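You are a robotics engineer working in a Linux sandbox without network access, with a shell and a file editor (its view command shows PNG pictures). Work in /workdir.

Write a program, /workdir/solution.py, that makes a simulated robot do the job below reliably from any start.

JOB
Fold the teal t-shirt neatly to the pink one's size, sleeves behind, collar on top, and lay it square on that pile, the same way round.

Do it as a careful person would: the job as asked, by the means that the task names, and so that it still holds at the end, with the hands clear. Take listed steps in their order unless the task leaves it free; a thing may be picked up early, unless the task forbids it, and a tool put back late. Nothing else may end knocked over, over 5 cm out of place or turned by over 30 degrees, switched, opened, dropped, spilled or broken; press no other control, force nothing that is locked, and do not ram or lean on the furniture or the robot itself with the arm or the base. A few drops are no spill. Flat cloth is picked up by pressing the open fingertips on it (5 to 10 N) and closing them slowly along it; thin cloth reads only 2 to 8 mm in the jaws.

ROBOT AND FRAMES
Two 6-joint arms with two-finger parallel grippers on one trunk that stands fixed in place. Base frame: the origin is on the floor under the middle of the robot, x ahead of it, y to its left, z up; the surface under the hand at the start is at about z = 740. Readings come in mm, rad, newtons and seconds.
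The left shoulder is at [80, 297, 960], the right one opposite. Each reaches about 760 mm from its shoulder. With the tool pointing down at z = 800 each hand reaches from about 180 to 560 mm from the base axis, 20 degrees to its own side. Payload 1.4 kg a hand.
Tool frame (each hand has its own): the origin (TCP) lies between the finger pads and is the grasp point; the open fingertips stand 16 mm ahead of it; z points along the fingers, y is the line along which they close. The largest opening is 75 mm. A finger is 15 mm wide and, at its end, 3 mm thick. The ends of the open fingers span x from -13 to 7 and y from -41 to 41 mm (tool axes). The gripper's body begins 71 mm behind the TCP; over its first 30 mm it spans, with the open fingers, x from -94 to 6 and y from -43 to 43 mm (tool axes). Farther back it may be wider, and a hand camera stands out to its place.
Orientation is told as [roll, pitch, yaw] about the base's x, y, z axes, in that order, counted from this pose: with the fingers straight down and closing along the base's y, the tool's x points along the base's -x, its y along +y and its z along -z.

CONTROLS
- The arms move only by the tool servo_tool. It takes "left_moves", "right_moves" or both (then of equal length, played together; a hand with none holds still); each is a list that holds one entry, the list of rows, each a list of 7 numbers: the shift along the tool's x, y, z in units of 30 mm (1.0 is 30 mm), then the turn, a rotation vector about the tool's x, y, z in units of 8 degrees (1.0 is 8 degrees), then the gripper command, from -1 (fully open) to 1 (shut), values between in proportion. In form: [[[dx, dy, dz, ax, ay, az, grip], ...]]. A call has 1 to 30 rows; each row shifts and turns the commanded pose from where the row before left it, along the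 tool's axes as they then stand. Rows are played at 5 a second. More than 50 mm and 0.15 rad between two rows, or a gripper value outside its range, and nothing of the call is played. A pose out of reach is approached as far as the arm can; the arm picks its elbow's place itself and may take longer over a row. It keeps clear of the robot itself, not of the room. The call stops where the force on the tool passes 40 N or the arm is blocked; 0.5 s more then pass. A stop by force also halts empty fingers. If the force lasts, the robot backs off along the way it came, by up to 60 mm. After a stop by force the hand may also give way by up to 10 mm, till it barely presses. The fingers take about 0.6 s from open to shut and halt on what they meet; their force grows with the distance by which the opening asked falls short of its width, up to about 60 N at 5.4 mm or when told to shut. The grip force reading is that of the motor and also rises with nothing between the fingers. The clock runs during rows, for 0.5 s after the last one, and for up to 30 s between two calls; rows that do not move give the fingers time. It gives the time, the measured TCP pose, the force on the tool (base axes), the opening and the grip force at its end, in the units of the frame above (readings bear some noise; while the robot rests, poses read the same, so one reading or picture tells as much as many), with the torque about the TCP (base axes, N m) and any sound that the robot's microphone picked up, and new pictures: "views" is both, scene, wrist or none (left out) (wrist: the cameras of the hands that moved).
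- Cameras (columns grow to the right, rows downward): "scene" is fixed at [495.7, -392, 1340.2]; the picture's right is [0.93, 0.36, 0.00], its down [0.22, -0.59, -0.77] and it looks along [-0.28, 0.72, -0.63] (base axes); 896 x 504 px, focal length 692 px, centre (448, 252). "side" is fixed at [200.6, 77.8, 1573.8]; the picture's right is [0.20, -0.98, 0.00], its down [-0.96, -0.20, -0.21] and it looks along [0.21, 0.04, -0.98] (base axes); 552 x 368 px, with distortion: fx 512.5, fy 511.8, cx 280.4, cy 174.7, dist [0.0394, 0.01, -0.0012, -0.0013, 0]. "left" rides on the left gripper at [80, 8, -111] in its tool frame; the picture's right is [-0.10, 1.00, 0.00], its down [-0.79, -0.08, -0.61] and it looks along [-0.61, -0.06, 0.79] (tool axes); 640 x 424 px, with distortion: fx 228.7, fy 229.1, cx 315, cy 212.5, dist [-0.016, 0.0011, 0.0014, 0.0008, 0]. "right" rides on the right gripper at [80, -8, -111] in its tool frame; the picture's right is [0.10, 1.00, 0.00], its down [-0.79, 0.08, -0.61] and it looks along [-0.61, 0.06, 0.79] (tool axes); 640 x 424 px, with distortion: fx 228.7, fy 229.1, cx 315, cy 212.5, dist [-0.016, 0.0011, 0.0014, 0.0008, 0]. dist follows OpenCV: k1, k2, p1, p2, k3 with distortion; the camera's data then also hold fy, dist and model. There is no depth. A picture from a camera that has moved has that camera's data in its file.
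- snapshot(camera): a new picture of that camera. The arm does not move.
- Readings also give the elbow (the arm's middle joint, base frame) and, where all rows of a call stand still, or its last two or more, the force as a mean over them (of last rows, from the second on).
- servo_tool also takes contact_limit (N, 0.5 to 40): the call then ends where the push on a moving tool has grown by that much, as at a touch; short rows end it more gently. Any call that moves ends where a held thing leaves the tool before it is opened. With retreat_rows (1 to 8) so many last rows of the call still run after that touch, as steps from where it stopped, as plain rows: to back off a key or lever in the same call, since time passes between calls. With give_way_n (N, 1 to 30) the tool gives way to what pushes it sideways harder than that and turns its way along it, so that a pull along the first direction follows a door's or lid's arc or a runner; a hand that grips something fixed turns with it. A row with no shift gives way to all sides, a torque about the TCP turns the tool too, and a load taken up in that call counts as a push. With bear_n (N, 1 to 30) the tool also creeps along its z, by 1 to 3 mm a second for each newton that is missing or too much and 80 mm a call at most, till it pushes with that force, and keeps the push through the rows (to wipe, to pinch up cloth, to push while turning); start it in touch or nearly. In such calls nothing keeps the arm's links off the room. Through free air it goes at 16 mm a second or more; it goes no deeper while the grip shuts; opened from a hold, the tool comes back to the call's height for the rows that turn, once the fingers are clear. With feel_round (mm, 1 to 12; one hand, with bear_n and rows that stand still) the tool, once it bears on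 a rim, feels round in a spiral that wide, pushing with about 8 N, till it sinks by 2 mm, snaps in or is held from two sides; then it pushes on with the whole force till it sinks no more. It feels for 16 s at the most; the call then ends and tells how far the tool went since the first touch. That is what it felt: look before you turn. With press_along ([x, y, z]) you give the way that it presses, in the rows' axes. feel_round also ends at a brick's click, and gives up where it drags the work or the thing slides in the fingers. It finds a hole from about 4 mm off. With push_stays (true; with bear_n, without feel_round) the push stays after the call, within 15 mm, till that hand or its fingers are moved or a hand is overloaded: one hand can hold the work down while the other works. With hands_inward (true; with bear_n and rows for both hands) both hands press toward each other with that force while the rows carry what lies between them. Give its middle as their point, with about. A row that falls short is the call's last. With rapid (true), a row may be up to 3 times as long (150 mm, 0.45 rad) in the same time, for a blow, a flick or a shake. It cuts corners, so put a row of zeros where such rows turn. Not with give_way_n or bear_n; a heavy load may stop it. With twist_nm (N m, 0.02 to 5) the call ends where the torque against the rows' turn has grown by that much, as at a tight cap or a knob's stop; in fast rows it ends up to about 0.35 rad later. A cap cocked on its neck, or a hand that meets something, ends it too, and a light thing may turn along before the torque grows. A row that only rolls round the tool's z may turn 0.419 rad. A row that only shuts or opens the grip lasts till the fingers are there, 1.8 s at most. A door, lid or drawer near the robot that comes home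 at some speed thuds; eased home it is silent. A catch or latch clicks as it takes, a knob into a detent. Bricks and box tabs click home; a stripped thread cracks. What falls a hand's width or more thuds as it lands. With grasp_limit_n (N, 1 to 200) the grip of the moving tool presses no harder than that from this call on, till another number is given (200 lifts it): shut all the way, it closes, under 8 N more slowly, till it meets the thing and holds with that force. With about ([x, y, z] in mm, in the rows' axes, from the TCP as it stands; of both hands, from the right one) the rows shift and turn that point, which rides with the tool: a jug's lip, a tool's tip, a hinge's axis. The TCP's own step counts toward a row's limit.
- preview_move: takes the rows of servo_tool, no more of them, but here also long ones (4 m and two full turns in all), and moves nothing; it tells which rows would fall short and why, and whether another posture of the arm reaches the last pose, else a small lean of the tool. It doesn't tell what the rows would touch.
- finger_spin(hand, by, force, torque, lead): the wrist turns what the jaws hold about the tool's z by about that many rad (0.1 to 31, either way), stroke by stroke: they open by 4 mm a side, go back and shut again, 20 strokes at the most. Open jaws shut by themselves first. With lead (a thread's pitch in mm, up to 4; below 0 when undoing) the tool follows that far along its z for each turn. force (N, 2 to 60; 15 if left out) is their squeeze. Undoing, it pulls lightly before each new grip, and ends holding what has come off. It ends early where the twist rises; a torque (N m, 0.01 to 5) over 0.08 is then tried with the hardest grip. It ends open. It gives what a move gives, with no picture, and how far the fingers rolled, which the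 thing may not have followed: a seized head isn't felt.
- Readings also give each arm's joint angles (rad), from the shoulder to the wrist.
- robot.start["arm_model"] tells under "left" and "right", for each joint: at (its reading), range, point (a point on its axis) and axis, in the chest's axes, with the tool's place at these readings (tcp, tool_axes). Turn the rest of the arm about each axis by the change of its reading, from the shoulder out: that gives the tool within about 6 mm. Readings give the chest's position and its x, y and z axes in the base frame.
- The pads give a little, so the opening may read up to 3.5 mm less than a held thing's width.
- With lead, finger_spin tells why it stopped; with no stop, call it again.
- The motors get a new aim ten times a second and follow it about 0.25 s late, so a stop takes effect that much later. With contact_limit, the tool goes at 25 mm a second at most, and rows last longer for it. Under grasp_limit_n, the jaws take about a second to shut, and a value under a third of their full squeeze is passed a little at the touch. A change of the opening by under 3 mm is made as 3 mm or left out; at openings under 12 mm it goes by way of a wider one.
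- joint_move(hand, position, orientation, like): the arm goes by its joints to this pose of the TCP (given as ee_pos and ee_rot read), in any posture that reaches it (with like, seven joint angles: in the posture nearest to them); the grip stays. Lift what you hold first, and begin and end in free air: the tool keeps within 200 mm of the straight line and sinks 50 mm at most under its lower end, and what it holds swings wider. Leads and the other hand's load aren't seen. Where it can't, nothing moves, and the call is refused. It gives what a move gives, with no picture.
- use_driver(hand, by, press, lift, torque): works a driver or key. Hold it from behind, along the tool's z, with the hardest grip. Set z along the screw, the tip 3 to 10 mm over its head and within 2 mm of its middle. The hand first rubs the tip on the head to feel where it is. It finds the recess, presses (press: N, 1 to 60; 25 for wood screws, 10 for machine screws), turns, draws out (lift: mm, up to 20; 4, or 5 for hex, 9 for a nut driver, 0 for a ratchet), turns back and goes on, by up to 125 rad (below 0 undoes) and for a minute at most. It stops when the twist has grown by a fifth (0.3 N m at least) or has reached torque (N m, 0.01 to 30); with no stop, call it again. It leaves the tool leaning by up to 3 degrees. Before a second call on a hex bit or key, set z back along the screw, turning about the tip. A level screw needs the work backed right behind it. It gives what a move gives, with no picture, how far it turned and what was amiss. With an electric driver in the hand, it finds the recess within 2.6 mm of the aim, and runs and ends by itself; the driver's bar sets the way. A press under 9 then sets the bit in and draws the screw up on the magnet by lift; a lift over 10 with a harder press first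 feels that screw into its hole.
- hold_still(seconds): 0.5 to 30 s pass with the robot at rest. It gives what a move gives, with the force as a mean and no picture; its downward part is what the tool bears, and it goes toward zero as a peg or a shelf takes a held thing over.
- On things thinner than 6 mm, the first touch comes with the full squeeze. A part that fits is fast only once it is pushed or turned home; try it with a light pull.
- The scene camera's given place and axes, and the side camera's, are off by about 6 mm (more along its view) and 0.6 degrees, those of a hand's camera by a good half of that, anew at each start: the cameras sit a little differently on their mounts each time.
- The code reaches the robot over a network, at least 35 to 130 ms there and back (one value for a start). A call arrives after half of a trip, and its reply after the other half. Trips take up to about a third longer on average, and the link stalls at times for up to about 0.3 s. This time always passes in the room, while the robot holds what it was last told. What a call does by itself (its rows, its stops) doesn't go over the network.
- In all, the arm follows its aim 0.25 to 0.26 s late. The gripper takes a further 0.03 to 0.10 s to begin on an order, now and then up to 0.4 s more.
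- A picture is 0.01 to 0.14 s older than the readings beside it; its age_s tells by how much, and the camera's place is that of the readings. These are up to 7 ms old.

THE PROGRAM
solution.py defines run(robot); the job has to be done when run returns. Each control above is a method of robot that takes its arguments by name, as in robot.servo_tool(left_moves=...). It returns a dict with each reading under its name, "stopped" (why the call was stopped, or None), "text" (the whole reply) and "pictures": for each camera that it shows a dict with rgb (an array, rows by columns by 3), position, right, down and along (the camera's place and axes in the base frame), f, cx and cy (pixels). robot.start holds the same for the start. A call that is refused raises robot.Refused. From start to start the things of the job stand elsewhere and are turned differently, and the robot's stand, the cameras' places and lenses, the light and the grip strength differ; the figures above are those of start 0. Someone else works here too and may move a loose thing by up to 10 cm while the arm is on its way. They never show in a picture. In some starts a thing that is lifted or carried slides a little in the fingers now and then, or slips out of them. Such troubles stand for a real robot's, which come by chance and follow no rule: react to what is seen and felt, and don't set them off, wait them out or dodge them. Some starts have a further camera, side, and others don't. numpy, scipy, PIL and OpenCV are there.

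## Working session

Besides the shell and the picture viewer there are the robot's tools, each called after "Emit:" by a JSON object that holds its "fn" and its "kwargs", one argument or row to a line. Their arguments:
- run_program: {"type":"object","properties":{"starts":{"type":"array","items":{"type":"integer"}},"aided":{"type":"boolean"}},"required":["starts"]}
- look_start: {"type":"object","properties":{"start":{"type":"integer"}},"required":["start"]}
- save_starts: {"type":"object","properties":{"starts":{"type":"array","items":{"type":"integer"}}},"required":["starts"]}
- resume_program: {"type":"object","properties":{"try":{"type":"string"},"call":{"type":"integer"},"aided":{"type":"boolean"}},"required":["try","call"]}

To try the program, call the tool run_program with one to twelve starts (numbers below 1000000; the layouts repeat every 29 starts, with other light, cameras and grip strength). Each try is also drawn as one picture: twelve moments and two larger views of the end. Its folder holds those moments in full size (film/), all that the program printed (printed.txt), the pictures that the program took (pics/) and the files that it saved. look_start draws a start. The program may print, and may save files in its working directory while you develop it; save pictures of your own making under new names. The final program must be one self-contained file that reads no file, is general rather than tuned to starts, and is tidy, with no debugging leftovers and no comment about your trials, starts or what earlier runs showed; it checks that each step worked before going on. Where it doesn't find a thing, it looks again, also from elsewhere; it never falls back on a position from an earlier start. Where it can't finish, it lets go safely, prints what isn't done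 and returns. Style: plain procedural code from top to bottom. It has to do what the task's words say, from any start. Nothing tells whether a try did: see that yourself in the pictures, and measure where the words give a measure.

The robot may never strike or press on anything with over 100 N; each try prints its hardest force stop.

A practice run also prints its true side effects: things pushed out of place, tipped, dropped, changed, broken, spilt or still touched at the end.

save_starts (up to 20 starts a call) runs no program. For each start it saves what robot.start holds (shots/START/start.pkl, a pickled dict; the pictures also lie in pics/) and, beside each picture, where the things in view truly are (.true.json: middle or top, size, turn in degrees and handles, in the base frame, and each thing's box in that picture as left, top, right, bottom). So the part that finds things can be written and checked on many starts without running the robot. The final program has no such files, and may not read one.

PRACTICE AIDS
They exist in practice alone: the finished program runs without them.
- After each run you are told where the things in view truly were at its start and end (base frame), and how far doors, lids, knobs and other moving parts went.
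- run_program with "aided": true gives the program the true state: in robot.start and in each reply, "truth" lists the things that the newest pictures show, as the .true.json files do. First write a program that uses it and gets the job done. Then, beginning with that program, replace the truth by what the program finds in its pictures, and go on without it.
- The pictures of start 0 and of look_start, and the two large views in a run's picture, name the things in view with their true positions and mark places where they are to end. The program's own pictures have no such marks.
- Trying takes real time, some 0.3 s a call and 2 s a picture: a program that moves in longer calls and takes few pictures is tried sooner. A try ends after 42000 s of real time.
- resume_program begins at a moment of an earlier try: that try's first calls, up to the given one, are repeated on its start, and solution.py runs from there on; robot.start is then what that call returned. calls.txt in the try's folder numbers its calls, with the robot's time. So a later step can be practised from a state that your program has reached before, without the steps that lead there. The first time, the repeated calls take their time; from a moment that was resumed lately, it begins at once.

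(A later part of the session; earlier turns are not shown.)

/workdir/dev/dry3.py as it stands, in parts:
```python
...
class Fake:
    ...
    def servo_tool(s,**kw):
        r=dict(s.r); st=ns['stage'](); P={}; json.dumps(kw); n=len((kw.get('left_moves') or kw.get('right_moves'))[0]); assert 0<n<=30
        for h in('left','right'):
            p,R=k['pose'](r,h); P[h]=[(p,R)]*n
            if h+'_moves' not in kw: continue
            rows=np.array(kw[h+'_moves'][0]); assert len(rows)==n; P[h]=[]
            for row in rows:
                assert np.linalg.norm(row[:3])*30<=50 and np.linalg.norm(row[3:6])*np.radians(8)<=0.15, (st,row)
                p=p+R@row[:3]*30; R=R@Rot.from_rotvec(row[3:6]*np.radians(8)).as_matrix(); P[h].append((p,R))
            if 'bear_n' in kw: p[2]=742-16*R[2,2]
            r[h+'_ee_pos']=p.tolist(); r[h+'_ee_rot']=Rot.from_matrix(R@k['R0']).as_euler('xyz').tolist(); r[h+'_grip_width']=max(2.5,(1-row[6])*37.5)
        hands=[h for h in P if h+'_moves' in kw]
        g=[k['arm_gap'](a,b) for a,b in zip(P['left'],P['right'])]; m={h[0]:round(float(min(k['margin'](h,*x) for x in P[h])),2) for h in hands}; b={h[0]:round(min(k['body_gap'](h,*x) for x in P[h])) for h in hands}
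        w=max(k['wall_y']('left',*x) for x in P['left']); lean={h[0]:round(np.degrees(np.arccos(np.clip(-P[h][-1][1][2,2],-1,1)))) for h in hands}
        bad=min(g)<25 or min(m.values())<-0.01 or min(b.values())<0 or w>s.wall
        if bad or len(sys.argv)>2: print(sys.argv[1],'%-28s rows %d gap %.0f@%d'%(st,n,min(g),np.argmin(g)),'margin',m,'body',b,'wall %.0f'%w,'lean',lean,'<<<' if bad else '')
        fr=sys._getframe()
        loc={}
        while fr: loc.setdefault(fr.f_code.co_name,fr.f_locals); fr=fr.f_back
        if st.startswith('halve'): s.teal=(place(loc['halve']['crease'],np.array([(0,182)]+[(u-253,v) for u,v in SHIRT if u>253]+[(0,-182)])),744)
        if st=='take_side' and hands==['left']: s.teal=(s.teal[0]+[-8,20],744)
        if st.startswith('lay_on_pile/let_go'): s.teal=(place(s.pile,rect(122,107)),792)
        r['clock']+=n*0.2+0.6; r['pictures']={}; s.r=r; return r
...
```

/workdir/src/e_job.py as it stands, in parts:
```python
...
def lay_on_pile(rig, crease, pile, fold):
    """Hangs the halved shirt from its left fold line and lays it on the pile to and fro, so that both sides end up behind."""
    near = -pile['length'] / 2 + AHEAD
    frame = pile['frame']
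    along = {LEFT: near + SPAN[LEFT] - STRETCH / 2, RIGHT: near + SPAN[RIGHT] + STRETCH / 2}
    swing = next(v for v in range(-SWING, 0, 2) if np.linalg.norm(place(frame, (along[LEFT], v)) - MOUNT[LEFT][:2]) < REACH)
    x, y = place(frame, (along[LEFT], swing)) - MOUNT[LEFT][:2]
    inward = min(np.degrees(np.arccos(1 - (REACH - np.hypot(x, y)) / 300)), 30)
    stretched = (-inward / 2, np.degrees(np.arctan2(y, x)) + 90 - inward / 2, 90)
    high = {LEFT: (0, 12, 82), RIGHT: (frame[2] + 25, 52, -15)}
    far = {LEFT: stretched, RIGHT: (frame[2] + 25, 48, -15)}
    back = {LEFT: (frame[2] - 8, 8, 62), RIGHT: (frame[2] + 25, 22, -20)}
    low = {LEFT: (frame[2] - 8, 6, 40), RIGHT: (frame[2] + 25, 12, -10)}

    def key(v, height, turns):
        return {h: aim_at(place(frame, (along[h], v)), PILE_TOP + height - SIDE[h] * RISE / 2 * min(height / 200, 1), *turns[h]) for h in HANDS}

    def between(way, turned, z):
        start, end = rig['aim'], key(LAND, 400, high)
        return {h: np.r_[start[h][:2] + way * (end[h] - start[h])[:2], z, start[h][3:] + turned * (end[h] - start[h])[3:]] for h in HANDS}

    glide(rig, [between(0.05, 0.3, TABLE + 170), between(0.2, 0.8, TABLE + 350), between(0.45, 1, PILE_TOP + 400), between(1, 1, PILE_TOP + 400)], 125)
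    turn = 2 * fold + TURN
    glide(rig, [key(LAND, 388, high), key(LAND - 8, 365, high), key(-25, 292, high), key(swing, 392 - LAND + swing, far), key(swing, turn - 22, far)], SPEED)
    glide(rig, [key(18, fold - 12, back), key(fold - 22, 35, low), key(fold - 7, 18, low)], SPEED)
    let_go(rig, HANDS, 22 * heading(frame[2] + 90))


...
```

```bash
cd /workdir; sed -i "s/max(2.5,(1-row\[6\])/max(5,(1-row[6])/" dev/dry3.py; for s in 12 1 22; do cd /tmp/dry/$s; python3 /workdir/dev/dry3.py $s | grep -E "take_side|lay_on|time" | cut -c1-150; done; cp -r /workdir/src /workdir/dev/src_017
```

```text
12 lay_on_pile                  rows 26 gap 56@0 margin {'l': 0.38, 'r': 0.39} body {'l': 25, 'r': 99} wall 389 lean {'l': 82, 'r': 54} <<<
12 lay_on_pile                  rows 13 gap 70@2 margin {'l': 0.46, 'r': 0.71} body {'l': -10, 'r': 99} wall 144 lean {'l': 40, 'r': 16} <<<
12 lay_on_pile/let_go/set_fingers rows 2 gap 86@0 margin {'l': 0.89, 'r': 0.91} body {'l': -10, 'r': 99} wall 142 lean {'l': 40, 'r': 16} <<<
12 lay_on_pile/let_go/shift     rows 5 gap 86@4 margin {'l': 0.9, 'r': 0.66} body {'l': -10, 'r': 99} wall 194 lean {'l': 40, 'r': 16} <<<
12 time 126
1 lay_on_pile                  rows 14 gap 3@7 margin {'l': 0.29, 'r': 0.34} body {'l': 25, 'r': 99} wall 267 lean {'l': 88, 'r': 50} <<<
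1 time 125
22 lay_on_pile                  rows 14 gap 9@7 margin {'l': 0.21, 'r': 0.27} body {'l': 42, 'r': 99} wall 266 lean {'l': 88, 'r': 50} <<<
22 lay_on_pile                  rows 13 gap 37@6 margin {'l': 0.34, 'r': 0.49} body {'l': -3, 'r': 99} wall 117 lean {'l': 40, 'r': 16} <<<
22 lay_on_pile/let_go/set_fingers rows 2 gap 74@0 margin {'l': 0.71, 'r': 0.86} body {'l': -3, 'r': 99} wall 116 lean {'l': 40, 'r': 16} <<<
22 lay_on_pile/let_go/shift     rows 5 gap 69@1 margin {'l': 0.68, 'r': 0.63} body {'l': -6, 'r': 99} wall 162 lean {'l': 40, 'r': 16} <<<
22 time 125
```

```bash
cd /workdir; cat dev/clear.py; sed -i 's/high = {LEFT: (0, 12, 82)/high = {LEFT: (-8, 0, 82)/; s/back = {LEFT: (frame\[2\] - 8, 8, 62)/back = {LEFT: (frame[2] - 8, 0, 62)/; s/low = {LEFT: (frame\[2\] - 8, 6, 40)/low = {LEFT: (frame[2] - 8, -5, 40)/' src/e_job.py; bash dev/mk.sh;  for s in 12 1 22 21 26 13; do mkdir -p /tmp/dry/$s; cd /tmp/dry/$s; python3 /workdir/dev/dry3.py $s v | grep -E "lay_on" | grep -v set_f | cut -c1-150; done
```

```text
# rough clearance model fitted to preview_move replies (dev only)
def _frames(h,p,R):
    q=ik(h,p,R)
    if q is None: return None,None
    e=np.array([np.cos(q[0]),np.sin(q[0]),0]); up=np.array([0,0,1.]); d=lambda a: e*np.sin(a)+up*np.cos(a)
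    S=np.array([60,300*SIDE[h],960.])+20*e; E=S+264*d(q[1]); W=E+252.3*d(q[1]+q[2]-0.24); pitch=q[1]+q[2]+q[3]
    V=W+74*d(pitch); b=d(pitch-np.pi/2); E2=E+60*d(q[1]+q[2]-np.pi/2)
    lin=lambda a,b,n:[a+(b-a)*t for t in np.linspace(0,1,n)]
    T=lambda x,y,z:p+R@np.array([x,y*SIDE[h],z])
    g=[lin(S,E,6),lin(E2,W,7),lin(W,V,3),[V+b*40],[V+b*65],lin(T(-44,0,-166),T(-44,0,-110),3),
       [T(-75,20,-85),T(-75,-20,-85)],[T(-10,25,-85),T(-10,-25,-85)],[T(80,8,-111)],[T(20,8,-115),T(50,8,-113)],[T(0,0,0),T(-10,0,-30)],[T(-40,0,-60)]]
    return np.array([x for a in g for x in a]),np.array([i for i,a in enumerate(g) for x in a])
_RA=np.array([48.9,52.1,36,35,34.1,32,18,20.5,10,15.8,8,14.8]); _RP=np.array([45,40,40,35,30,40,30.7,22.4,6,6.9,30,22.4])
def arm_gap(l,r):
    a,G=_frames('left',*l); b,_=_frames('right',*r)
    if a is None or b is None: return -99
    return (np.linalg.norm(a[:,None]-b[None],axis=2)-_RA[G][:,None]-_RA[G][None]).min()
def body_gap(h,p,R):
    P,G=_frames(h,p,R)
    if P is None: return -99
    d=np.stack([P[:,0]-181.4,P[:,2]-865],-1); box=np.linalg.norm(np.maximum(d,0),axis=-1)+np.minimum(d.max(-1),0)-_RP[G]
    mount=np.where(P[:,2]<1000,np.hypot(P[:,0]-60,np.abs(P[:,1])-300)-70-_RP[G],99)
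    return min(box[G>1].min(),mount[G>1].min())
def wall_y(h,p,R):
    P,G=_frames(h,p,R)
    return 999 if P is None else (P[:,1]+np.maximum(_RA,22)[G])[G>0].max()
12 lay_on_pile                  rows 26 gap 55@0 margin {'l': 0.18, 'r': 0.39} body {'l': 28, 'r': 99} wall 352 lean {'l': 82, 'r': 54} 
12 lay_on_pile                  rows 14 gap 73@13 margin {'l': 0.43, 'r': 0.44} body {'l': 52, 'r': 99} wall 287 lean {'l': 90, 'r': 50} 
12 lay_on_pile                  rows 13 gap 66@12 margin {'l': 0.46, 'r': 0.71} body {'l': -8, 'r': 99} wall 136 lean {'l': 40, 'r': 16} <<<
12 lay_on_pile/let_go/shift     rows 5 gap 65@4 margin {'l': 0.96, 'r': 0.66} body {'l': -7, 'r': 99} wall 180 lean {'l': 40, 'r': 16} <<<
1 lay_on_pile                  rows 28 gap 50@0 margin {'l': 0.22, 'r': 0.28} body {'l': 28, 'r': 99} wall 344 lean {'l': 82, 'r': 54} 
1 lay_on_pile                  rows 14 gap 28@11 margin {'l': 0.29, 'r': 0.33} body {'l': 25, 'r': 99} wall 240 lean {'l': 88, 'r': 50} 
1 lay_on_pile                  rows 13 gap 37@0 margin {'l': 0.37, 'r': 0.57} body {'l': 6, 'r': 99} wall 109 lean {'l': 40, 'r': 16} 
1 lay_on_pile/let_go/shift     rows 5 gap 56@4 margin {'l': 0.88, 'r': 0.64} body {'l': 6, 'r': 99} wall 146 lean {'l': 40, 'r': 16} 
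22 lay_on_pile                  rows 28 gap 50@0 margin {'l': 0.22, 'r': 0.22} body {'l': 28, 'r': 99} wall 344 lean {'l': 82, 'r': 54} 
22 lay_on_pile                  rows 14 gap 38@11 margin {'l': 0.21, 'r': 0.27} body {'l': 42, 'r': 99} wall 239 lean {'l': 88, 'r': 50} 
22 lay_on_pile                  rows 13 gap 48@0 margin {'l': 0.32, 'r': 0.49} body {'l': 0, 'r': 99} wall 113 lean {'l': 40, 'r': 16} 
22 lay_on_pile/let_go/shift     rows 5 gap 55@0 margin {'l': 0.78, 'r': 0.63} body {'l': -3, 'r': 99} wall 153 lean {'l': 40, 'r': 16} <<<
21 lay_on_pile                  rows 28 gap 50@0 margin {'l': 0.21, 'r': 0.12} body {'l': 28, 'r': 99} wall 339 lean {'l': 82, 'r': 54} 
21 lay_on_pile                  rows 14 gap 36@11 margin {'l': 0.08, 'r': 0.19} body {'l': 68, 'r': 99} wall 212 lean {'l': 88, 'r': 50} 
21 lay_on_pile                  rows 13 gap 55@0 margin {'l': 0.18, 'r': 0.38} body {'l': 27, 'r': 99} wall 109 lean {'l': 40, 'r': 16} 
21 lay_on_pile/let_go/shift     rows 5 gap 55@4 margin {'l': 0.8, 'r': 0.5} body {'l': 31, 'r': 99} wall 144 lean {'l': 40, 'r': 16} 
26 lay_on_pile                  rows 28 gap 50@0 margin {'l': 0.22, 'r': 0.13} body {'l': 28, 'r': 99} wall 342 lean {'l': 82, 'r': 54} 
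26 lay_on_pile                  rows 14 gap 36@11 margin {'l': 0.06, 'r': 0.18} body {'l': 52, 'r': 99} wall 221 lean {'l': 91, 'r': 50} 
26 lay_on_pile                  rows 13 gap 47@0 margin {'l': 0.22, 'r': 0.39} body {'l': 19, 'r': 99} wall 108 lean {'l': 40, 'r': 16} 
26 lay_on_pile/let_go/shift     rows 5 gap 56@4 margin {'l': 0.71, 'r': 0.57} body {'l': 13, 'r': 99} wall 146 lean {'l': 40, 'r': 16} 
13 lay_on_pile                  rows 27 gap 49@0 margin {'l': 0.14, 'r': 0.03} body {'l': 30, 'r': 99} wall 341 lean {'l': 82, 'r': 62} 
13 lay_on_pile                  rows 14 gap 70@0 margin {'l': 0.11, 'r': 0.12} body {'l': 99, 'r': 99} wall 225 lean {'l': 88, 'r': 50} 
13 lay_on_pile                  rows 13 gap 49@12 margin {'l': 0.18, 'r': 0.17} body {'l': 99, 'r': 99} wall 144 lean {'l': 40, 'r': 18} 
13 lay_on_pile/let_go/shift     rows 5 gap 45@4 margin {'l': 0.4, 'r': 0.1} body {'l': 99, 'r': 99} wall 168 lean {'l': 40, 'r': 20} 
```

Emit:
{"fn": "run_program", "kwargs": {
  "starts": [8,4,27,11,13,17,12,1,2,22,7,21],
  "aided": true
}}

```text
start 8: the program ran to its end; ended at 178 s after 104 calls; force stops 0; side effects: none; picture: runs/017_start8/film.png
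truly, at the start (base frame, mm): teal t-shirt middle [506.0, 202.0, 742.0], its own corners (two of the hem, then the upper outer ends) [[248.0, 386.0, 742.0], [245.0, 22.0, 743.0], [630.0, -74.0, 743.0], [635.0, 475.0, 743.0]], the middle of its top edge [730.0, 200.0, 742.0], 100% lying open; folded pink t-shirt middle [404.0, -269.0, 771.0], turned -92.0 degrees; folded grey t-shirt middle [401.0, -268.0, 750.0], turned -94.0 degrees
truly, at the end (base frame, mm): teal t-shirt middle [397.0, -258.0, 795.0], its own corners (two of the hem, then the upper outer ends) [[510.0, -205.0, 783.0], [485.0, -279.0, 783.0], [402.0, -246.0, 782.0], [413.0, -281.0, 796.0]], the middle of its top edge [520.0, -250.0, 785.0], 30% lying open; white card box right side middle [262.0, -573.0, 741.0], turned to 0.0 degrees (shut 90.0, open 0.0); white card box right front ear middle [262.0, -482.0, 741.0], turned to 0.0 degrees (shut 90.0, open 0.0); white card box right back ear middle [262.0, -663.0, 741.0], turned to 0.0 degrees (shut 90.0, open 0.0); white card box middle [363.0, -573.0, 741.0], turned 180.0 degrees; white card box front wall middle [363.0, -483.0, 741.0], turned to -0.0 degrees (shut 90.0, open 0.0); white card box wall top middle [363.0, -460.0, 741.0], turned to 0.0 degrees (shut 90.0, open 0.0); white card box inner wall middle [363.0, -438.0, 741.0], turned to 0.0 degrees (shut 90.0, open 0.0); white card box back wall middle [363.0, -664.0, 741.0], turned to -0.0 degrees (shut 90.0, open 0.0); white card box right lid wing middle [272.0, -752.0, 741.0], turned to 0.0 degrees (shut 90.0, open 0.0); white card box left side middle [463.0, -573.0, 741.0], turned to 0.0 degrees (shut 90.0, open 0.0); white card box lid middle [363.0, -750.0, 741.0], turned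 to 0.0 degrees (shut 90.0, open 0.0); white card box left front ear middle [463.0, -482.0, 741.0], turned to 0.0 degrees (shut 90.0, open 0.0); white card box left back ear middle [463.0, -663.0, 741.0], turned to 0.0 degrees (shut 90.0, open 0.0); blue tin middle [533.0, -560.0, 748.0], turned -90.0 degrees; white card box left lid wing middle [454.0, -752.0, 741.0], turned to 0.0 degrees (shut 90.0, open 0.0)
truly, parts that move: white card box inner wall turns from 90 (shut) to 0 (open) degrees: 0 at the start, 0 to 0 on the way, 0 at the end; white card box right front ear turns from 90 (shut) to 0 (open) degrees: 0 at the start, 0 to 0 on the way, 0 at the end; white card box wall top turns from 90 (shut) to 0 (open) degrees: 0 at the start, 0 to 0 on the way, 0 at the end; white card box front wall turns from 90 (shut) to 0 (open) degrees: -0 at the start, -0 to -0 on the way, -0 at the end; white card box right side turns from 90 (shut) to 0 (open) degrees: 0 at the start, 0 to 0 on the way, 0 at the end; white card box left front ear turns from 90 (shut) to 0 (open) degrees: 0 at the start, 0 to 0 on the way, 0 at the end; white card box right back ear turns from 90 (shut) to 0 (open) degrees: 0 at the start, 0 to 0 on the way, 0 at the end; white card box left side turns from 90 (shut) to 0 (open) degrees: 0 at the start, 0 to 0 on the way, 0 at the end
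beyond the far, left, near and right edge: [12. 19.  2. 13.]

start 4: the program ran to its end; ended at 173 s after 104 calls; force stops 0; side effects: none; picture: runs/017_start4/film.png
truly, at the start (base frame, mm): teal t-shirt middle [441.0, 136.0, 742.0], its own corners (two of the hem, then the upper outer ends) [[180.0, 316.0, 742.0], [183.0, -49.0, 743.0], [571.0, -137.0, 742.0], [565.0, 412.0, 742.0]], the middle of its top edge [665.0, 138.0, 742.0], 100% lying open; folded pink t-shirt middle [391.0, -301.0, 771.0], turned -97.0 degrees; folded grey t-shirt middle [389.0, -304.0, 750.0], turned -100.0 degrees
truly, at the end (base frame, mm): teal t-shirt middle [367.0, -297.0, 795.0], its own corners (two of the hem, then the upper outer ends) [[494.0, -256.0, 783.0], [456.0, -333.0, 783.0], [345.0, -281.0, 782.0], [384.0, -321.0, 788.0]], the middle of its top edge [488.0, -311.0, 788.0], 29% lying open; white card box right front ear middle [212.0, -532.0, 741.0], turned to 0.0 degrees (shut 90.0, open 0.0); white card box right side middle [212.0, -623.0, 741.0], turned to 0.0 degrees (shut 90.0, open 0.0); white card box front wall middle [313.0, -533.0, 741.0], turned to -0.0 degrees (shut 90.0, open 0.0); white card box wall top middle [313.0, -510.0, 741.0], turned to 0.0 degrees (shut 90.0, open 0.0); white card box inner wall middle [313.0, -488.0, 741.0], turned to 0.0 degrees (shut 90.0, open 0.0); white card box middle [313.0, -623.0, 741.0], turned 180.0 degrees; white card box right back ear middle [212.0, -713.0, 741.0], turned to 0.0 degrees (shut 90.0, open 0.0); white card box left front ear middle [413.0, -532.0, 741.0], turned to 0.0 degrees (shut 90.0, open 0.0); white card box back wall middle [313.0, -714.0, 741.0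], turned to -0.0 degrees (shut 90.0, open 0.0); white card box left side middle [413.0, -623.0, 741.0], turned to 0.0 degrees (shut 90.0, open 0.0); brown heat tape middle [483.0, -520.0, 748.0], turned -90.0 degrees; white card box left back ear middle [413.0, -713.0, 741.0], turned to 0.0 degrees (shut 90.0, open 0.0); blue tin middle [483.0, -610.0, 748.0], turned -90.0 degrees; white card box right lid wing middle [222.0, -802.0, 741.0], turned to 0.0 degrees (shut 90.0, open 0.0); white card box lid middle [313.0, -800.0, 741.0], turned to 0.0 degrees (shut 90.0, open 0.0)
truly, parts that move: white card box inner wall turns from 90 (shut) to 0 (open) degrees: 0 at the start, 0 to 0 on the way, 0 at the end; white card box wall top turns from 90 (shut) to 0 (open) degrees: 0 at the start, 0 to 0 on the way, 0 at the end; white card box front wall turns from 90 (shut) to 0 (open) degrees: -0 at the start, -0 to -0 on the way, -0 at the end; white card box left front ear turns from 90 (shut) to 0 (open) degrees: 0 at the start, 0 to 0 on the way, 0 at the end; white card box left side turns from 90 (shut) to 0 (open) degrees: 0 at the start, 0 to 0 on the way, 0 at the end; white card box back wall turns from 90 (shut) to 0 (open) degrees: -0 at the start, -0 to -0 on the way, -0 at the end; white card box left back ear turns from 90 (shut) to 0 (open) degrees: 0 at the start, 0 to 0 on the way, 0 at the end; white card box right front ear turns from 90 (shut) to 0 (open) degrees: 0 at the start, 0 to 0 on the way, 0 at the end
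beyond the far, left, near and right edge: [ 0. 15. 12. 14.]

start 27: the program ran to its end; ended at 156 s after 91 calls; force stops 0; side effects: none; picture: runs/017_start27/film.png
truly, at the start (base frame, mm): teal t-shirt middle [545.0, 167.0, 742.0], its own corners (two of the hem, then the upper outer ends) [[285.0, 349.0, 742.0], [285.0, -15.0, 743.0], [672.0, -108.0, 742.0], [672.0, 441.0, 743.0]], the middle of its top edge [769.0, 167.0, 742.0], 100% lying open; folded pink t-shirt middle [463.0, -305.0, 771.0], turned -89.0 degrees; folded grey t-shirt middle [460.0, -301.0, 750.0], turned -92.0 degrees
truly, at the end (base frame, mm): teal t-shirt middle [455.0, -300.0, 795.0], its own corners (two of the hem, then the upper outer ends) [[567.0, -235.0, 783.0], [560.0, -338.0, 783.0], [459.0, -268.0, 782.0], [485.0, -315.0, 788.0]], the middle of its top edge [576.0, -292.0, 786.0], 28% lying open; white card box right side middle [312.0, -573.0, 741.0], turned to 0.0 degrees (shut 90.0, open 0.0); white card box right front ear middle [312.0, -482.0, 741.0], turned to 0.0 degrees (shut 90.0, open 0.0); white card box right back ear middle [312.0, -663.0, 741.0], turned to 0.0 degrees (shut 90.0, open 0.0); white card box middle [413.0, -573.0, 741.0], turned 180.0 degrees; white card box front wall middle [413.0, -483.0, 741.0], turned to -0.0 degrees (shut 90.0, open 0.0); white card box wall top middle [413.0, -460.0, 741.0], turned to 0.0 degrees (shut 90.0, open 0.0); white card box inner wall middle [413.0, -438.0, 741.0], turned to 0.0 degrees (shut 90.0, open 0.0); white card box back wall middle [413.0, -664.0, 741.0], turned to -0.0 degrees (shut 90.0, open 0.0); white card box right lid wing middle [322.0, -752.0, 741.0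], turned to 0.0 degrees (shut 90.0, open 0.0); white card box lid middle [413.0, -750.0, 741.0], turned to 0.0 degrees (shut 90.0, open 0.0); white card box left side middle [513.0, -574.0, 741.0], turned to 0.0 degrees (shut 90.0, open 0.0); white card box left front ear middle [513.0, -482.0, 741.0], turned to 0.0 degrees (shut 90.0, open 0.0); white card box left back ear middle [513.0, -663.0, 741.0], turned to 0.0 degrees (shut 90.0, open 0.0); folded pink t-shirt middle [463.0, -305.0, 771.0], turned -89.0 degrees; folded grey t-shirt middle [460.0, -301.0, 750.0], turned -92.0 degrees
truly, parts that move: white card box inner wall turns from 90 (shut) to 0 (open) degrees: 0 at the start, 0 to 0 on the way, 0 at the end; white card box right front ear turns from 90 (shut) to 0 (open) degrees: 0 at the start, 0 to 0 on the way, 0 at the end; white card box wall top turns from 90 (shut) to 0 (open) degrees: 0 at the start, 0 to 0 on the way, 0 at the end; white card box right side turns from 90 (shut) to 0 (open) degrees: 0 at the start, 0 to 0 on the way, 0 at the end; white card box front wall turns from 90 (shut) to 0 (open) degrees: -0 at the start, -0 to -0 on the way, -0 at the end; white card box right back ear turns from 90 (shut) to 0 (open) degrees: 0 at the start, 0 to 0 on the way, 0 at the end; white card box left front ear turns from 90 (shut) to 0 (open) degrees: 0 at the start, 0 to 0 on the way, 0 at the end; white card box back wall turns from 90 (shut) to 0 (open) degrees: -0 at the start, -0 to -0 on the way, -0 at the end
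beyond the far, left, near and right edge: [16. 13. -2. 27.]

start 11: the program ran to its end; ended at 175 s after 104 calls; force stops 0; side effects: none; picture: runs/017_start11/film.png
truly, at the start (base frame, mm): teal t-shirt middle [462.0, 153.0, 742.0], its own corners (two of the hem, then the upper outer ends) [[204.0, 337.0, 742.0], [201.0, -27.0, 743.0], [586.0, -123.0, 743.0], [591.0, 426.0, 743.0]], the middle of its top edge [686.0, 151.0, 742.0], 100% lying open; folded pink t-shirt middle [379.0, -293.0, 771.0], turned -88.0 degrees; folded grey t-shirt middle [377.0, -288.0, 750.0], turned -90.0 degrees
truly, at the end (base frame, mm): teal t-shirt middle [357.0, -287.0, 791.0], its own corners (two of the hem, then the upper outer ends) [[468.0, -245.0, 783.0], [409.0, -276.0, 783.0], [358.0, -276.0, 782.0], [423.0, -259.0, 783.0]], the middle of its top edge [487.0, -277.0, 786.0], 33% lying open; white card box right front ear middle [262.0, -532.0, 741.0], turned to 0.0 degrees (shut 90.0, open 0.0); white card box right side middle [262.0, -623.0, 741.0], turned to 0.0 degrees (shut 90.0, open 0.0); white card box front wall middle [363.0, -533.0, 741.0], turned to -0.0 degrees (shut 90.0, open 0.0); white card box wall top middle [363.0, -510.0, 741.0], turned to 0.0 degrees (shut 90.0, open 0.0); white card box inner wall middle [363.0, -488.0, 741.0], turned to 0.0 degrees (shut 90.0, open 0.0); white card box middle [363.0, -623.0, 741.0], turned 180.0 degrees; white card box right back ear middle [262.0, -713.0, 741.0], turned to 0.0 degrees (shut 90.0, open 0.0); white card box back wall middle [363.0, -714.0, 741.0], turned to -0.0 degrees (shut 90.0, open 0.0); white card box left front ear middle [463.0, -532.0, 741.0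], turned to 0.0 degrees (shut 90.0, open 0.0); white card box left side middle [463.0, -623.0, 741.0], turned to 0.0 degrees (shut 90.0, open 0.0); folded pink t-shirt middle [379.0, -293.0, 771.0], turned -88.0 degrees; white card box right lid wing middle [272.0, -802.0, 741.0], turned to 0.0 degrees (shut 90.0, open 0.0); folded grey t-shirt middle [377.0, -288.0, 750.0], turned -90.0 degrees; white card box left back ear middle [463.0, -713.0, 741.0], turned to 0.0 degrees (shut 90.0, open 0.0); white card box lid middle [363.0, -800.0, 741.0], turned to 0.0 degrees (shut 90.0, open 0.0)
truly, parts that move: white card box right front ear turns from 90 (shut) to 0 (open) degrees: 0 at the start, 0 to 0 on the way, 0 at the end; white card box inner wall turns from 90 (shut) to 0 (open) degrees: 0 at the start, 0 to 0 on the way, 0 at the end; white card box wall top turns from 90 (shut) to 0 (open) degrees: 0 at the start, 0 to 0 on the way, 0 at the end; white card box front wall turns from 90 (shut) to 0 (open) degrees: -0 at the start, -0 to -0 on the way, -0 at the end; white card box right side turns from 90 (shut) to 0 (open) degrees: 0 at the start, 0 to 0 on the way, 0 at the end; white card box left front ear turns from 90 (shut) to 0 (open) degrees: 0 at the start, 0 to 0 on the way, 0 at the end; white card box left side turns from 90 (shut) to 0 (open) degrees: 0 at the start, 0 to 0 on the way, 0 at the end; white card box back wall turns from 90 (shut) to 0 (open) degrees: -0 at the start, -0 to -0 on the way, -0 at the end
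beyond the far, left, near and right edge: [-1. 38. 34. 11.]

start 13: the program ran to its end; ended at 153 s after 91 calls; force stops 0; side effects: none; picture: runs/017_start13/film.png
truly, at the start (base frame, mm): teal t-shirt middle [473.0, 185.0, 742.0], its own corners (two of the hem, then the upper outer ends) [[210.0, 363.0, 742.0], [217.0, -2.0, 743.0], [605.0, -87.0, 743.0], [595.0, 462.0, 743.0]], the middle of its top edge [697.0, 189.0, 742.0], 100% lying open; folded pink t-shirt middle [500.0, -288.0, 771.0], turned -84.0 degrees; folded grey t-shirt middle [500.0, -281.0, 750.0], turned -86.0 degrees
truly, at the end (base frame, mm): teal t-shirt middle [496.0, -286.0, 797.0], its own corners (two of the hem, then the upper outer ends) [[594.0, -188.0, 783.0], [591.0, -295.0, 783.0], [518.0, -250.0, 782.0], [522.0, -294.0, 802.0]], the middle of its top edge [614.0, -272.0, 786.0], 27% lying open; white card box right side middle [262.0, -573.0, 741.0], turned to 0.0 degrees (shut 90.0, open 0.0); white card box right front ear middle [263.0, -482.0, 741.0], turned to 0.0 degrees (shut 90.0, open 0.0); white card box right back ear middle [263.0, -663.0, 741.0], turned to 0.0 degrees (shut 90.0, open 0.0); white card box middle [363.0, -573.0, 741.0], turned -180.0 degrees; white card box front wall middle [363.0, -483.0, 741.0], turned to -0.0 degrees (shut 90.0, open 0.0); white card box wall top middle [363.0, -460.0, 741.0], turned to 0.0 degrees (shut 90.0, open 0.0); white card box inner wall middle [363.0, -438.0, 741.0], turned to 0.0 degrees (shut 90.0, open 0.0); white card box back wall middle [363.0, -664.0, 741.0], turned to -0.0 degrees (shut 90.0, open 0.0); white card box right lid wing middle [272.0, -752.0, 741.0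], turned to 0.0 degrees (shut 90.0, open 0.0); white card box left side middle [464.0, -573.0, 741.0], turned to 0.0 degrees (shut 90.0, open 0.0); white card box left front ear middle [463.0, -482.0, 741.0], turned to 0.0 degrees (shut 90.0, open 0.0); white card box lid middle [363.0, -750.0, 741.0], turned to 0.0 degrees (shut 90.0, open 0.0); white card box left back ear middle [463.0, -663.0, 741.0], turned to 0.0 degrees (shut 90.0, open 0.0); blue tin middle [533.0, -560.0, 748.0], turned -90.0 degrees; brown heat tape middle [533.0, -470.0, 748.0], turned -90.0 degrees
truly, parts that move: white card box inner wall turns from 90 (shut) to 0 (open) degrees: 0 at the start, 0 to 0 on the way, 0 at the end; white card box right front ear turns from 90 (shut) to 0 (open) degrees: 0 at the start, 0 to 0 on the way, 0 at the end; white card box wall top turns from 90 (shut) to 0 (open) degrees: 0 at the start, 0 to 0 on the way, 0 at the end; white card box front wall turns from 90 (shut) to 0 (open) degrees: -0 at the start, -0 to -0 on the way, -0 at the end; white card box right side turns from 90 (shut) to 0 (open) degrees: 0 at the start, 0 to 0 on the way, 0 at the end; white card box left front ear turns from 90 (shut) to 0 (open) degrees: 0 at the start, 0 to 0 on the way, 0 at the end; white card box right back ear turns from 90 (shut) to 0 (open) degrees: 0 at the start, 0 to 0 on the way, 0 at the end; white card box left side turns from 90 (shut) to 0 (open) degrees: 0 at the start, 0 to 0 on the way, 0 at the end
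beyond the far, left, near and right edge: [ 2. 11.  7. 12.]

start 17: the program ran to its end; ended at 151 s after 91 calls; force stops 0; side effects: none; picture: runs/017_start17/film.png
truly, at the start (base frame, mm): teal t-shirt middle [473.0, 132.0, 742.0], its own corners (two of the hem, then the upper outer ends) [[218.0, 320.0, 742.0], [209.0, -45.0, 743.0], [594.0, -146.0, 743.0], [606.0, 403.0, 743.0]], the middle of its top edge [697.0, 126.0, 742.0], 100% lying open; folded pink t-shirt middle [433.0, -314.0, 771.0], turned -101.0 degrees; folded grey t-shirt middle [431.0, -316.0, 750.0], turned -104.0 degrees
truly, at the end (base frame, mm): teal t-shirt middle [409.0, -305.0, 797.0], its own corners (two of the hem, then the upper outer ends) [[546.0, -226.0, 776.0], [499.0, -292.0, 788.0], [401.0, -238.0, 782.0], [458.0, -314.0, 792.0]], the middle of its top edge [513.0, -362.0, 787.0], 26% lying open; white card box right front ear middle [212.0, -532.0, 741.0], turned to 0.0 degrees (shut 90.0, open 0.0); white card box right side middle [212.0, -623.0, 741.0], turned to 0.0 degrees (shut 90.0, open 0.0); white card box front wall middle [313.0, -533.0, 741.0], turned to -0.0 degrees (shut 90.0, open 0.0); white card box wall top middle [313.0, -510.0, 741.0], turned to 0.0 degrees (shut 90.0, open 0.0); white card box inner wall middle [313.0, -488.0, 741.0], turned to 0.0 degrees (shut 90.0, open 0.0); white card box middle [313.0, -623.0, 741.0], turned 180.0 degrees; white card box right back ear middle [212.0, -713.0, 741.0], turned to 0.0 degrees (shut 90.0, open 0.0); white card box left front ear middle [413.0, -532.0, 741.0], turned to 0.0 degrees (shut 90.0, open 0.0); white card box back wall middle [313.0, -714.0, 741.0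], turned to -0.0 degrees (shut 90.0, open 0.0); white card box left side middle [413.0, -623.0, 741.0], turned to 0.0 degrees (shut 90.0, open 0.0); brown heat tape middle [483.0, -520.0, 748.0], turned -90.0 degrees; white card box left back ear middle [413.0, -713.0, 741.0], turned to 0.0 degrees (shut 90.0, open 0.0); blue tin middle [483.0, -610.0, 748.0], turned -90.0 degrees; white card box right lid wing middle [222.0, -802.0, 741.0], turned to 0.0 degrees (shut 90.0, open 0.0); white card box lid middle [313.0, -800.0, 741.0], turned to 0.0 degrees (shut 90.0, open 0.0)
truly, parts that move: white card box inner wall turns from 90 (shut) to 0 (open) degrees: 0 at the start, 0 to 0 on the way, 0 at the end; white card box wall top turns from 90 (shut) to 0 (open) degrees: 0 at the start, 0 to 0 on the way, 0 at the end; white card box front wall turns from 90 (shut) to 0 (open) degrees: -0 at the start, -0 to -0 on the way, -0 at the end; white card box left front ear turns from 90 (shut) to 0 (open) degrees: 0 at the start, 0 to 0 on the way, 0 at the end; white card box left side turns from 90 (shut) to 0 (open) degrees: 0 at the start, 0 to 0 on the way, 0 at the end; white card box back wall turns from 90 (shut) to 0 (open) degrees: -0 at the start, -0 to -0 on the way, -0 at the end; white card box left back ear turns from 90 (shut) to 0 (open) degrees: 0 at the start, 0 to 0 on the way, 0 at the end; white card box right front ear turns from 90 (shut) to 0 (open) degrees: 0 at the start, 0 to 0 on the way, 0 at the end
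beyond the far, left, near and right edge: [-10.  12.   1.  -1.]

start 12: the program ran to its end; ended at 156 s after 95 calls; force stops 0; side effects: none; picture: runs/017_start12/film.png
truly, at the start (base frame, mm): teal t-shirt middle [447.0, 95.0, 742.0], its own corners (two of the hem, then the upper outer ends) [[187.0, 277.0, 742.0], [187.0, -87.0, 743.0], [574.0, -179.0, 743.0], [574.0, 369.0, 743.0]], the middle of its top edge [671.0, 95.0, 742.0], 100% lying open; folded pink t-shirt middle [310.0, -289.0, 771.0], turned -90.0 degrees; folded grey t-shirt middle [308.0, -287.0, 750.0], turned -93.0 degrees
truly, at the end (base frame, mm): teal t-shirt middle [311.0, -290.0, 795.0], its own corners (two of the hem, then the upper outer ends) [[432.0, -248.0, 782.0], [415.0, -318.0, 783.0], [317.0, -263.0, 782.0], [353.0, -314.0, 795.0]], the middle of its top edge [423.0, -271.0, 791.0], 27% lying open; white card box right front ear middle [213.0, -532.0, 741.0], turned to 0.0 degrees (shut 90.0, open 0.0); white card box front wall middle [313.0, -533.0, 741.0], turned to -0.0 degrees (shut 90.0, open 0.0); white card box wall top middle [313.0, -510.0, 741.0], turned to 0.0 degrees (shut 90.0, open 0.0); white card box inner wall middle [313.0, -488.0, 741.0], turned to 0.0 degrees (shut 90.0, open 0.0); white card box right side middle [212.0, -623.0, 741.0], turned to 0.0 degrees (shut 90.0, open 0.0); white card box middle [313.0, -623.0, 741.0], turned -180.0 degrees; white card box left front ear middle [413.0, -532.0, 741.0], turned to 0.0 degrees (shut 90.0, open 0.0); white card box right back ear middle [213.0, -713.0, 741.0], turned to 0.0 degrees (shut 90.0, open 0.0); white card box back wall middle [313.0, -714.0, 741.0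], turned to -0.0 degrees (shut 90.0, open 0.0); white card box left side middle [414.0, -623.0, 741.0], turned to 0.0 degrees (shut 90.0, open 0.0); folded pink t-shirt middle [310.0, -289.0, 771.0], turned -90.0 degrees; brown heat tape middle [483.0, -520.0, 748.0], turned -90.0 degrees; folded grey t-shirt middle [308.0, -287.0, 750.0], turned -93.0 degrees; blue tin middle [483.0, -610.0, 748.0], turned -90.0 degrees; white card box left back ear middle [413.0, -713.0, 741.0], turned to 0.0 degrees (shut 90.0, open 0.0)
truly, parts that move: white card box inner wall turns from 90 (shut) to 0 (open) degrees: 0 at the start, 0 to 0 on the way, 0 at the end; white card box wall top turns from 90 (shut) to 0 (open) degrees: 0 at the start, 0 to 0 on the way, 0 at the end; white card box front wall turns from 90 (shut) to 0 (open) degrees: -0 at the start, -0 to -0 on the way, -0 at the end; white card box left front ear turns from 90 (shut) to 0 (open) degrees: 0 at the start, 0 to 0 on the way, 0 at the end; white card box left side turns from 90 (shut) to 0 (open) degrees: 0 at the start, 0 to 0 on the way, 0 at the end; white card box left back ear turns from 90 (shut) to 0 (open) degrees: 0 at the start, 0 to 0 on the way, 0 at the end; white card box right front ear turns from 90 (shut) to 0 (open) degrees: 0 at the start, 0 to 0 on the way, 0 at the end; white card box right side turns from 90 (shut) to 0 (open) degrees: 0 at the start, 0 to 0 on the way, 0 at the end
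beyond the far, left, near and right edge: [19.  4. -5. 12.]

start 1: the program ran to its end; ended at 151 s after 91 calls; force stops 0; side effects: none; picture: runs/017_start1/film.png
truly, at the start (base frame, mm): teal t-shirt middle [432.0, 127.0, 742.0], its own corners (two of the hem, then the upper outer ends) [[169.0, 304.0, 742.0], [176.0, -61.0, 743.0], [564.0, -145.0, 743.0], [553.0, 404.0, 743.0]], the middle of its top edge [656.0, 132.0, 742.0], 100% lying open; folded pink t-shirt middle [324.0, -346.0, 771.0], turned -90.0 degrees; folded grey t-shirt middle [321.0, -343.0, 750.0], turned -92.0 degrees
truly, at the end (base frame, mm): teal t-shirt middle [317.0, -345.0, 795.0], its own corners (two of the hem, then the upper outer ends) [[439.0, -279.0, 785.0], [417.0, -361.0, 783.0], [307.0, -313.0, 782.0], [372.0, -350.0, 784.0]], the middle of its top edge [432.0, -338.0, 784.0], 28% lying open; white card box right front ear middle [212.0, -532.0, 741.0], turned to 0.0 degrees (shut 90.0, open 0.0); white card box front wall middle [313.0, -533.0, 741.0], turned to -0.0 degrees (shut 90.0, open 0.0); white card box wall top middle [313.0, -510.0, 741.0], turned to 0.0 degrees (shut 90.0, open 0.0); white card box right side middle [212.0, -623.0, 741.0], turned to 0.0 degrees (shut 90.0, open 0.0); white card box inner wall middle [313.0, -488.0, 741.0], turned to 0.0 degrees (shut 90.0, open 0.0); white card box middle [313.0, -623.0, 741.0], turned 180.0 degrees; folded pink t-shirt middle [324.0, -346.0, 771.0], turned -90.0 degrees; white card box right back ear middle [212.0, -713.0, 741.0], turned to 0.0 degrees (shut 90.0, open 0.0); white card box left front ear middle [413.0, -532.0, 741.0], turned to 0.0 degrees (shut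 90.0, open 0.0); white card box back wall middle [313.0, -714.0, 741.0], turned to -0.0 degrees (shut 90.0, open 0.0); folded grey t-shirt middle [321.0, -343.0, 750.0], turned -92.0 degrees; white card box left side middle [413.0, -623.0, 741.0], turned to 0.0 degrees (shut 90.0, open 0.0); brown heat tape middle [483.0, -520.0, 748.0], turned -90.0 degrees; white card box left back ear middle [413.0, -713.0, 741.0], turned to 0.0 degrees (shut 90.0, open 0.0); blue tin middle [483.0, -610.0, 748.0], turned -90.0 degrees
truly, parts that move: white card box inner wall turns from 90 (shut) to 0 (open) degrees: 0 at the start, 0 to 0 on the way, 0 at the end; white card box wall top turns from 90 (shut) to 0 (open) degrees: 0 at the start, 0 to 0 on the way, 0 at the end; white card box front wall turns from 90 (shut) to 0 (open) degrees: -0 at the start, -0 to -0 on the way, -0 at the end; white card box left front ear turns from 90 (shut) to 0 (open) degrees: 0 at the start, 0 to 0 on the way, 0 at the end; white card box left side turns from 90 (shut) to 0 (open) degrees: 0 at the start, 0 to 0 on the way, 0 at the end; white card box back wall turns from 90 (shut) to 0 (open) degrees: -0 at the start, -0 to -0 on the way, -0 at the end; white card box left back ear turns from 90 (shut) to 0 (open) degrees: 0 at the start, 0 to 0 on the way, 0 at the end; white card box right front ear turns from 90 (shut) to 0 (open) degrees: 0 at the start, 0 to 0 on the way, 0 at the end
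beyond the far, left, near and right edge: [ 4.  7. -1. 19.]

start 2: the program ran to its end; ended at 157 s after 91 calls; force stops 0; side effects: none; picture: runs/017_start2/film.png
truly, at the start (base frame, mm): teal t-shirt middle [475.0, 139.0, 742.0], its own corners (two of the hem, then the upper outer ends) [[227.0, 337.0, 742.0], [205.0, -27.0, 743.0], [585.0, -142.0, 743.0], [618.0, 405.0, 743.0]], the middle of its top edge [699.0, 125.0, 742.0], 100% lying open; folded pink t-shirt middle [348.0, -340.0, 771.0], turned -86.0 degrees; folded grey t-shirt middle [348.0, -334.0, 750.0], turned -88.0 degrees
truly, at the end (base frame, mm): teal t-shirt middle [343.0, -331.0, 796.0], its own corners (two of the hem, then the upper outer ends) [[459.0, -249.0, 782.0], [446.0, -352.0, 783.0], [349.0, -299.0, 783.0], [398.0, -342.0, 788.0]], the middle of its top edge [460.0, -318.0, 786.0], 28% lying open; white card box right front ear middle [212.0, -532.0, 741.0], turned to 0.0 degrees (shut 90.0, open 0.0); white card box front wall middle [313.0, -533.0, 741.0], turned to -0.0 degrees (shut 90.0, open 0.0); white card box right side middle [212.0, -623.0, 741.0], turned to 0.0 degrees (shut 90.0, open 0.0); white card box wall top middle [313.0, -510.0, 741.0], turned to 0.0 degrees (shut 90.0, open 0.0); white card box inner wall middle [313.0, -488.0, 741.0], turned to 0.0 degrees (shut 90.0, open 0.0); white card box middle [313.0, -623.0, 741.0], turned 180.0 degrees; white card box right back ear middle [212.0, -713.0, 741.0], turned to 0.0 degrees (shut 90.0, open 0.0); white card box left front ear middle [413.0, -532.0, 741.0], turned to 0.0 degrees (shut 90.0, open 0.0); folded pink t-shirt middle [348.0, -340.0, 771.0], turned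 -86.0 degrees; white card box back wall middle [313.0, -714.0, 741.0], turned to -0.0 degrees (shut 90.0, open 0.0); white card box left side middle [413.0, -623.0, 741.0], turned to 0.0 degrees (shut 90.0, open 0.0); folded grey t-shirt middle [348.0, -334.0, 750.0], turned -88.0 degrees; brown heat tape middle [483.0, -520.0, 748.0], turned -90.0 degrees; white card box left back ear middle [413.0, -713.0, 741.0], turned to 0.0 degrees (shut 90.0, open 0.0); blue tin middle [483.0, -610.0, 748.0], turned -90.0 degrees
truly, parts that move: white card box inner wall turns from 90 (shut) to 0 (open) degrees: 0 at the start, 0 to 0 on the way, 0 at the end; white card box wall top turns from 90 (shut) to 0 (open) degrees: 0 at the start, 0 to 0 on the way, 0 at the end; white card box front wall turns from 90 (shut) to 0 (open) degrees: -0 at the start, -0 to -0 on the way, -0 at the end; white card box left front ear turns from 90 (shut) to 0 (open) degrees: 0 at the start, 0 to 0 on the way, 0 at the end; white card box left side turns from 90 (shut) to 0 (open) degrees: 0 at the start, 0 to 0 on the way, 0 at the end; white card box back wall turns from 90 (shut) to 0 (open) degrees: -0 at the start, -0 to -0 on the way, -0 at the end; white card box left back ear turns from 90 (shut) to 0 (open) degrees: 0 at the start, 0 to 0 on the way, 0 at the end; white card box right front ear turns from 90 (shut) to 0 (open) degrees: 0 at the start, 0 to 0 on the way, 0 at the end
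beyond the far, left, near and right edge: [12. 17. -4. 28.]

start 22: the program ran to its end; ended at 159 s after 91 calls; force stops 0; side effects: none; picture: runs/017_start22/film.png
truly, at the start (base frame, mm): teal t-shirt middle [483.0, 137.0, 742.0], its own corners (two of the hem, then the upper outer ends) [[241.0, 342.0, 742.0], [208.0, -21.0, 743.0], [585.0, -148.0, 742.0], [634.0, 399.0, 742.0]], the middle of its top edge [706.0, 117.0, 742.0], 100% lying open; folded pink t-shirt middle [335.0, -330.0, 771.0], turned -81.0 degrees; folded grey t-shirt middle [335.0, -321.0, 750.0], turned -84.0 degrees; white card box inner wall middle [313.0, -488.0, 741.0], turned to 0.0 degrees (shut 90.0, open 0.0)
truly, at the end (base frame, mm): teal t-shirt middle [326.0, -324.0, 794.0], its own corners (two of the hem, then the upper outer ends) [[428.0, -224.0, 783.0], [425.0, -333.0, 783.0], [330.0, -293.0, 782.0], [369.0, -317.0, 790.0]], the middle of its top edge [443.0, -301.0, 787.0], 29% lying open; white card box right front ear middle [212.0, -532.0, 741.0], turned to 0.0 degrees (shut 90.0, open 0.0); white card box front wall middle [313.0, -533.0, 741.0], turned to -0.0 degrees (shut 90.0, open 0.0); white card box right side middle [212.0, -623.0, 741.0], turned to 0.0 degrees (shut 90.0, open 0.0); white card box wall top middle [313.0, -510.0, 741.0], turned to 0.0 degrees (shut 90.0, open 0.0); white card box inner wall middle [313.0, -488.0, 741.0], turned to 0.0 degrees (shut 90.0, open 0.0); white card box middle [313.0, -623.0, 741.0], turned 180.0 degrees; white card box right back ear middle [212.0, -713.0, 741.0], turned to 0.0 degrees (shut 90.0, open 0.0); white card box left front ear middle [413.0, -532.0, 741.0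], turned to 0.0 degrees (shut 90.0, open 0.0); white card box back wall middle [313.0, -714.0, 741.0], turned to -0.0 degrees (shut 90.0, open 0.0); folded pink t-shirt middle [335.0, -330.0, 771.0], turned -81.0 degrees; white card box left side middle [413.0, -623.0, 741.0], turned to 0.0 degrees (shut 90.0, open 0.0); folded grey t-shirt middle [335.0, -321.0, 750.0], turned -84.0 degrees; brown heat tape middle [483.0, -520.0, 748.0], turned -90.0 degrees; white card box left back ear middle [413.0, -713.0, 741.0], turned to 0.0 degrees (shut 90.0, open 0.0); blue tin middle [483.0, -610.0, 748.0], turned -90.0 degrees
truly, parts that move: white card box inner wall turns from 90 (shut) to 0 (open) degrees: 0 at the start, 0 to 0 on the way, 0 at the end; white card box wall top turns from 90 (shut) to 0 (open) degrees: 0 at the start, 0 to 0 on the way, 0 at the end; white card box front wall turns from 90 (shut) to 0 (open) degrees: -0 at the start, -0 to -0 on the way, -0 at the end; white card box left front ear turns from 90 (shut) to 0 (open) degrees: 0 at the start, 0 to 0 on the way, 0 at the end; white card box left side turns from 90 (shut) to 0 (open) degrees: 0 at the start, 0 to 0 on the way, 0 at the end; white card box left back ear turns from 90 (shut) to 0 (open) degrees: 0 at the start, 0 to 0 on the way, 0 at the end; white card box back wall turns from 90 (shut) to 0 (open) degrees: -0 at the start, -0 to -0 on the way, -0 at the end; white card box right front ear turns from 90 (shut) to 0 (open) degrees: 0 at the start, 0 to 0 on the way, 0 at the end
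beyond the far, left, near and right edge: [11. 17.  4. 17.]

start 7: the program ran to its end; ended at 151 s after 91 calls; force stops 0; side effects: none; picture: runs/017_start7/film.png
truly, at the start (base frame, mm): teal t-shirt middle [434.0, 131.0, 742.0], its own corners (two of the hem, then the upper outer ends) [[169.0, 305.0, 742.0], [181.0, -60.0, 743.0], [570.0, -139.0, 742.0], [552.0, 410.0, 743.0]], the middle of its top edge [658.0, 138.0, 742.0], 100% lying open; folded pink t-shirt middle [391.0, -349.0, 771.0], turned -89.0 degrees; folded grey t-shirt middle [388.0, -346.0, 750.0], turned -92.0 degrees
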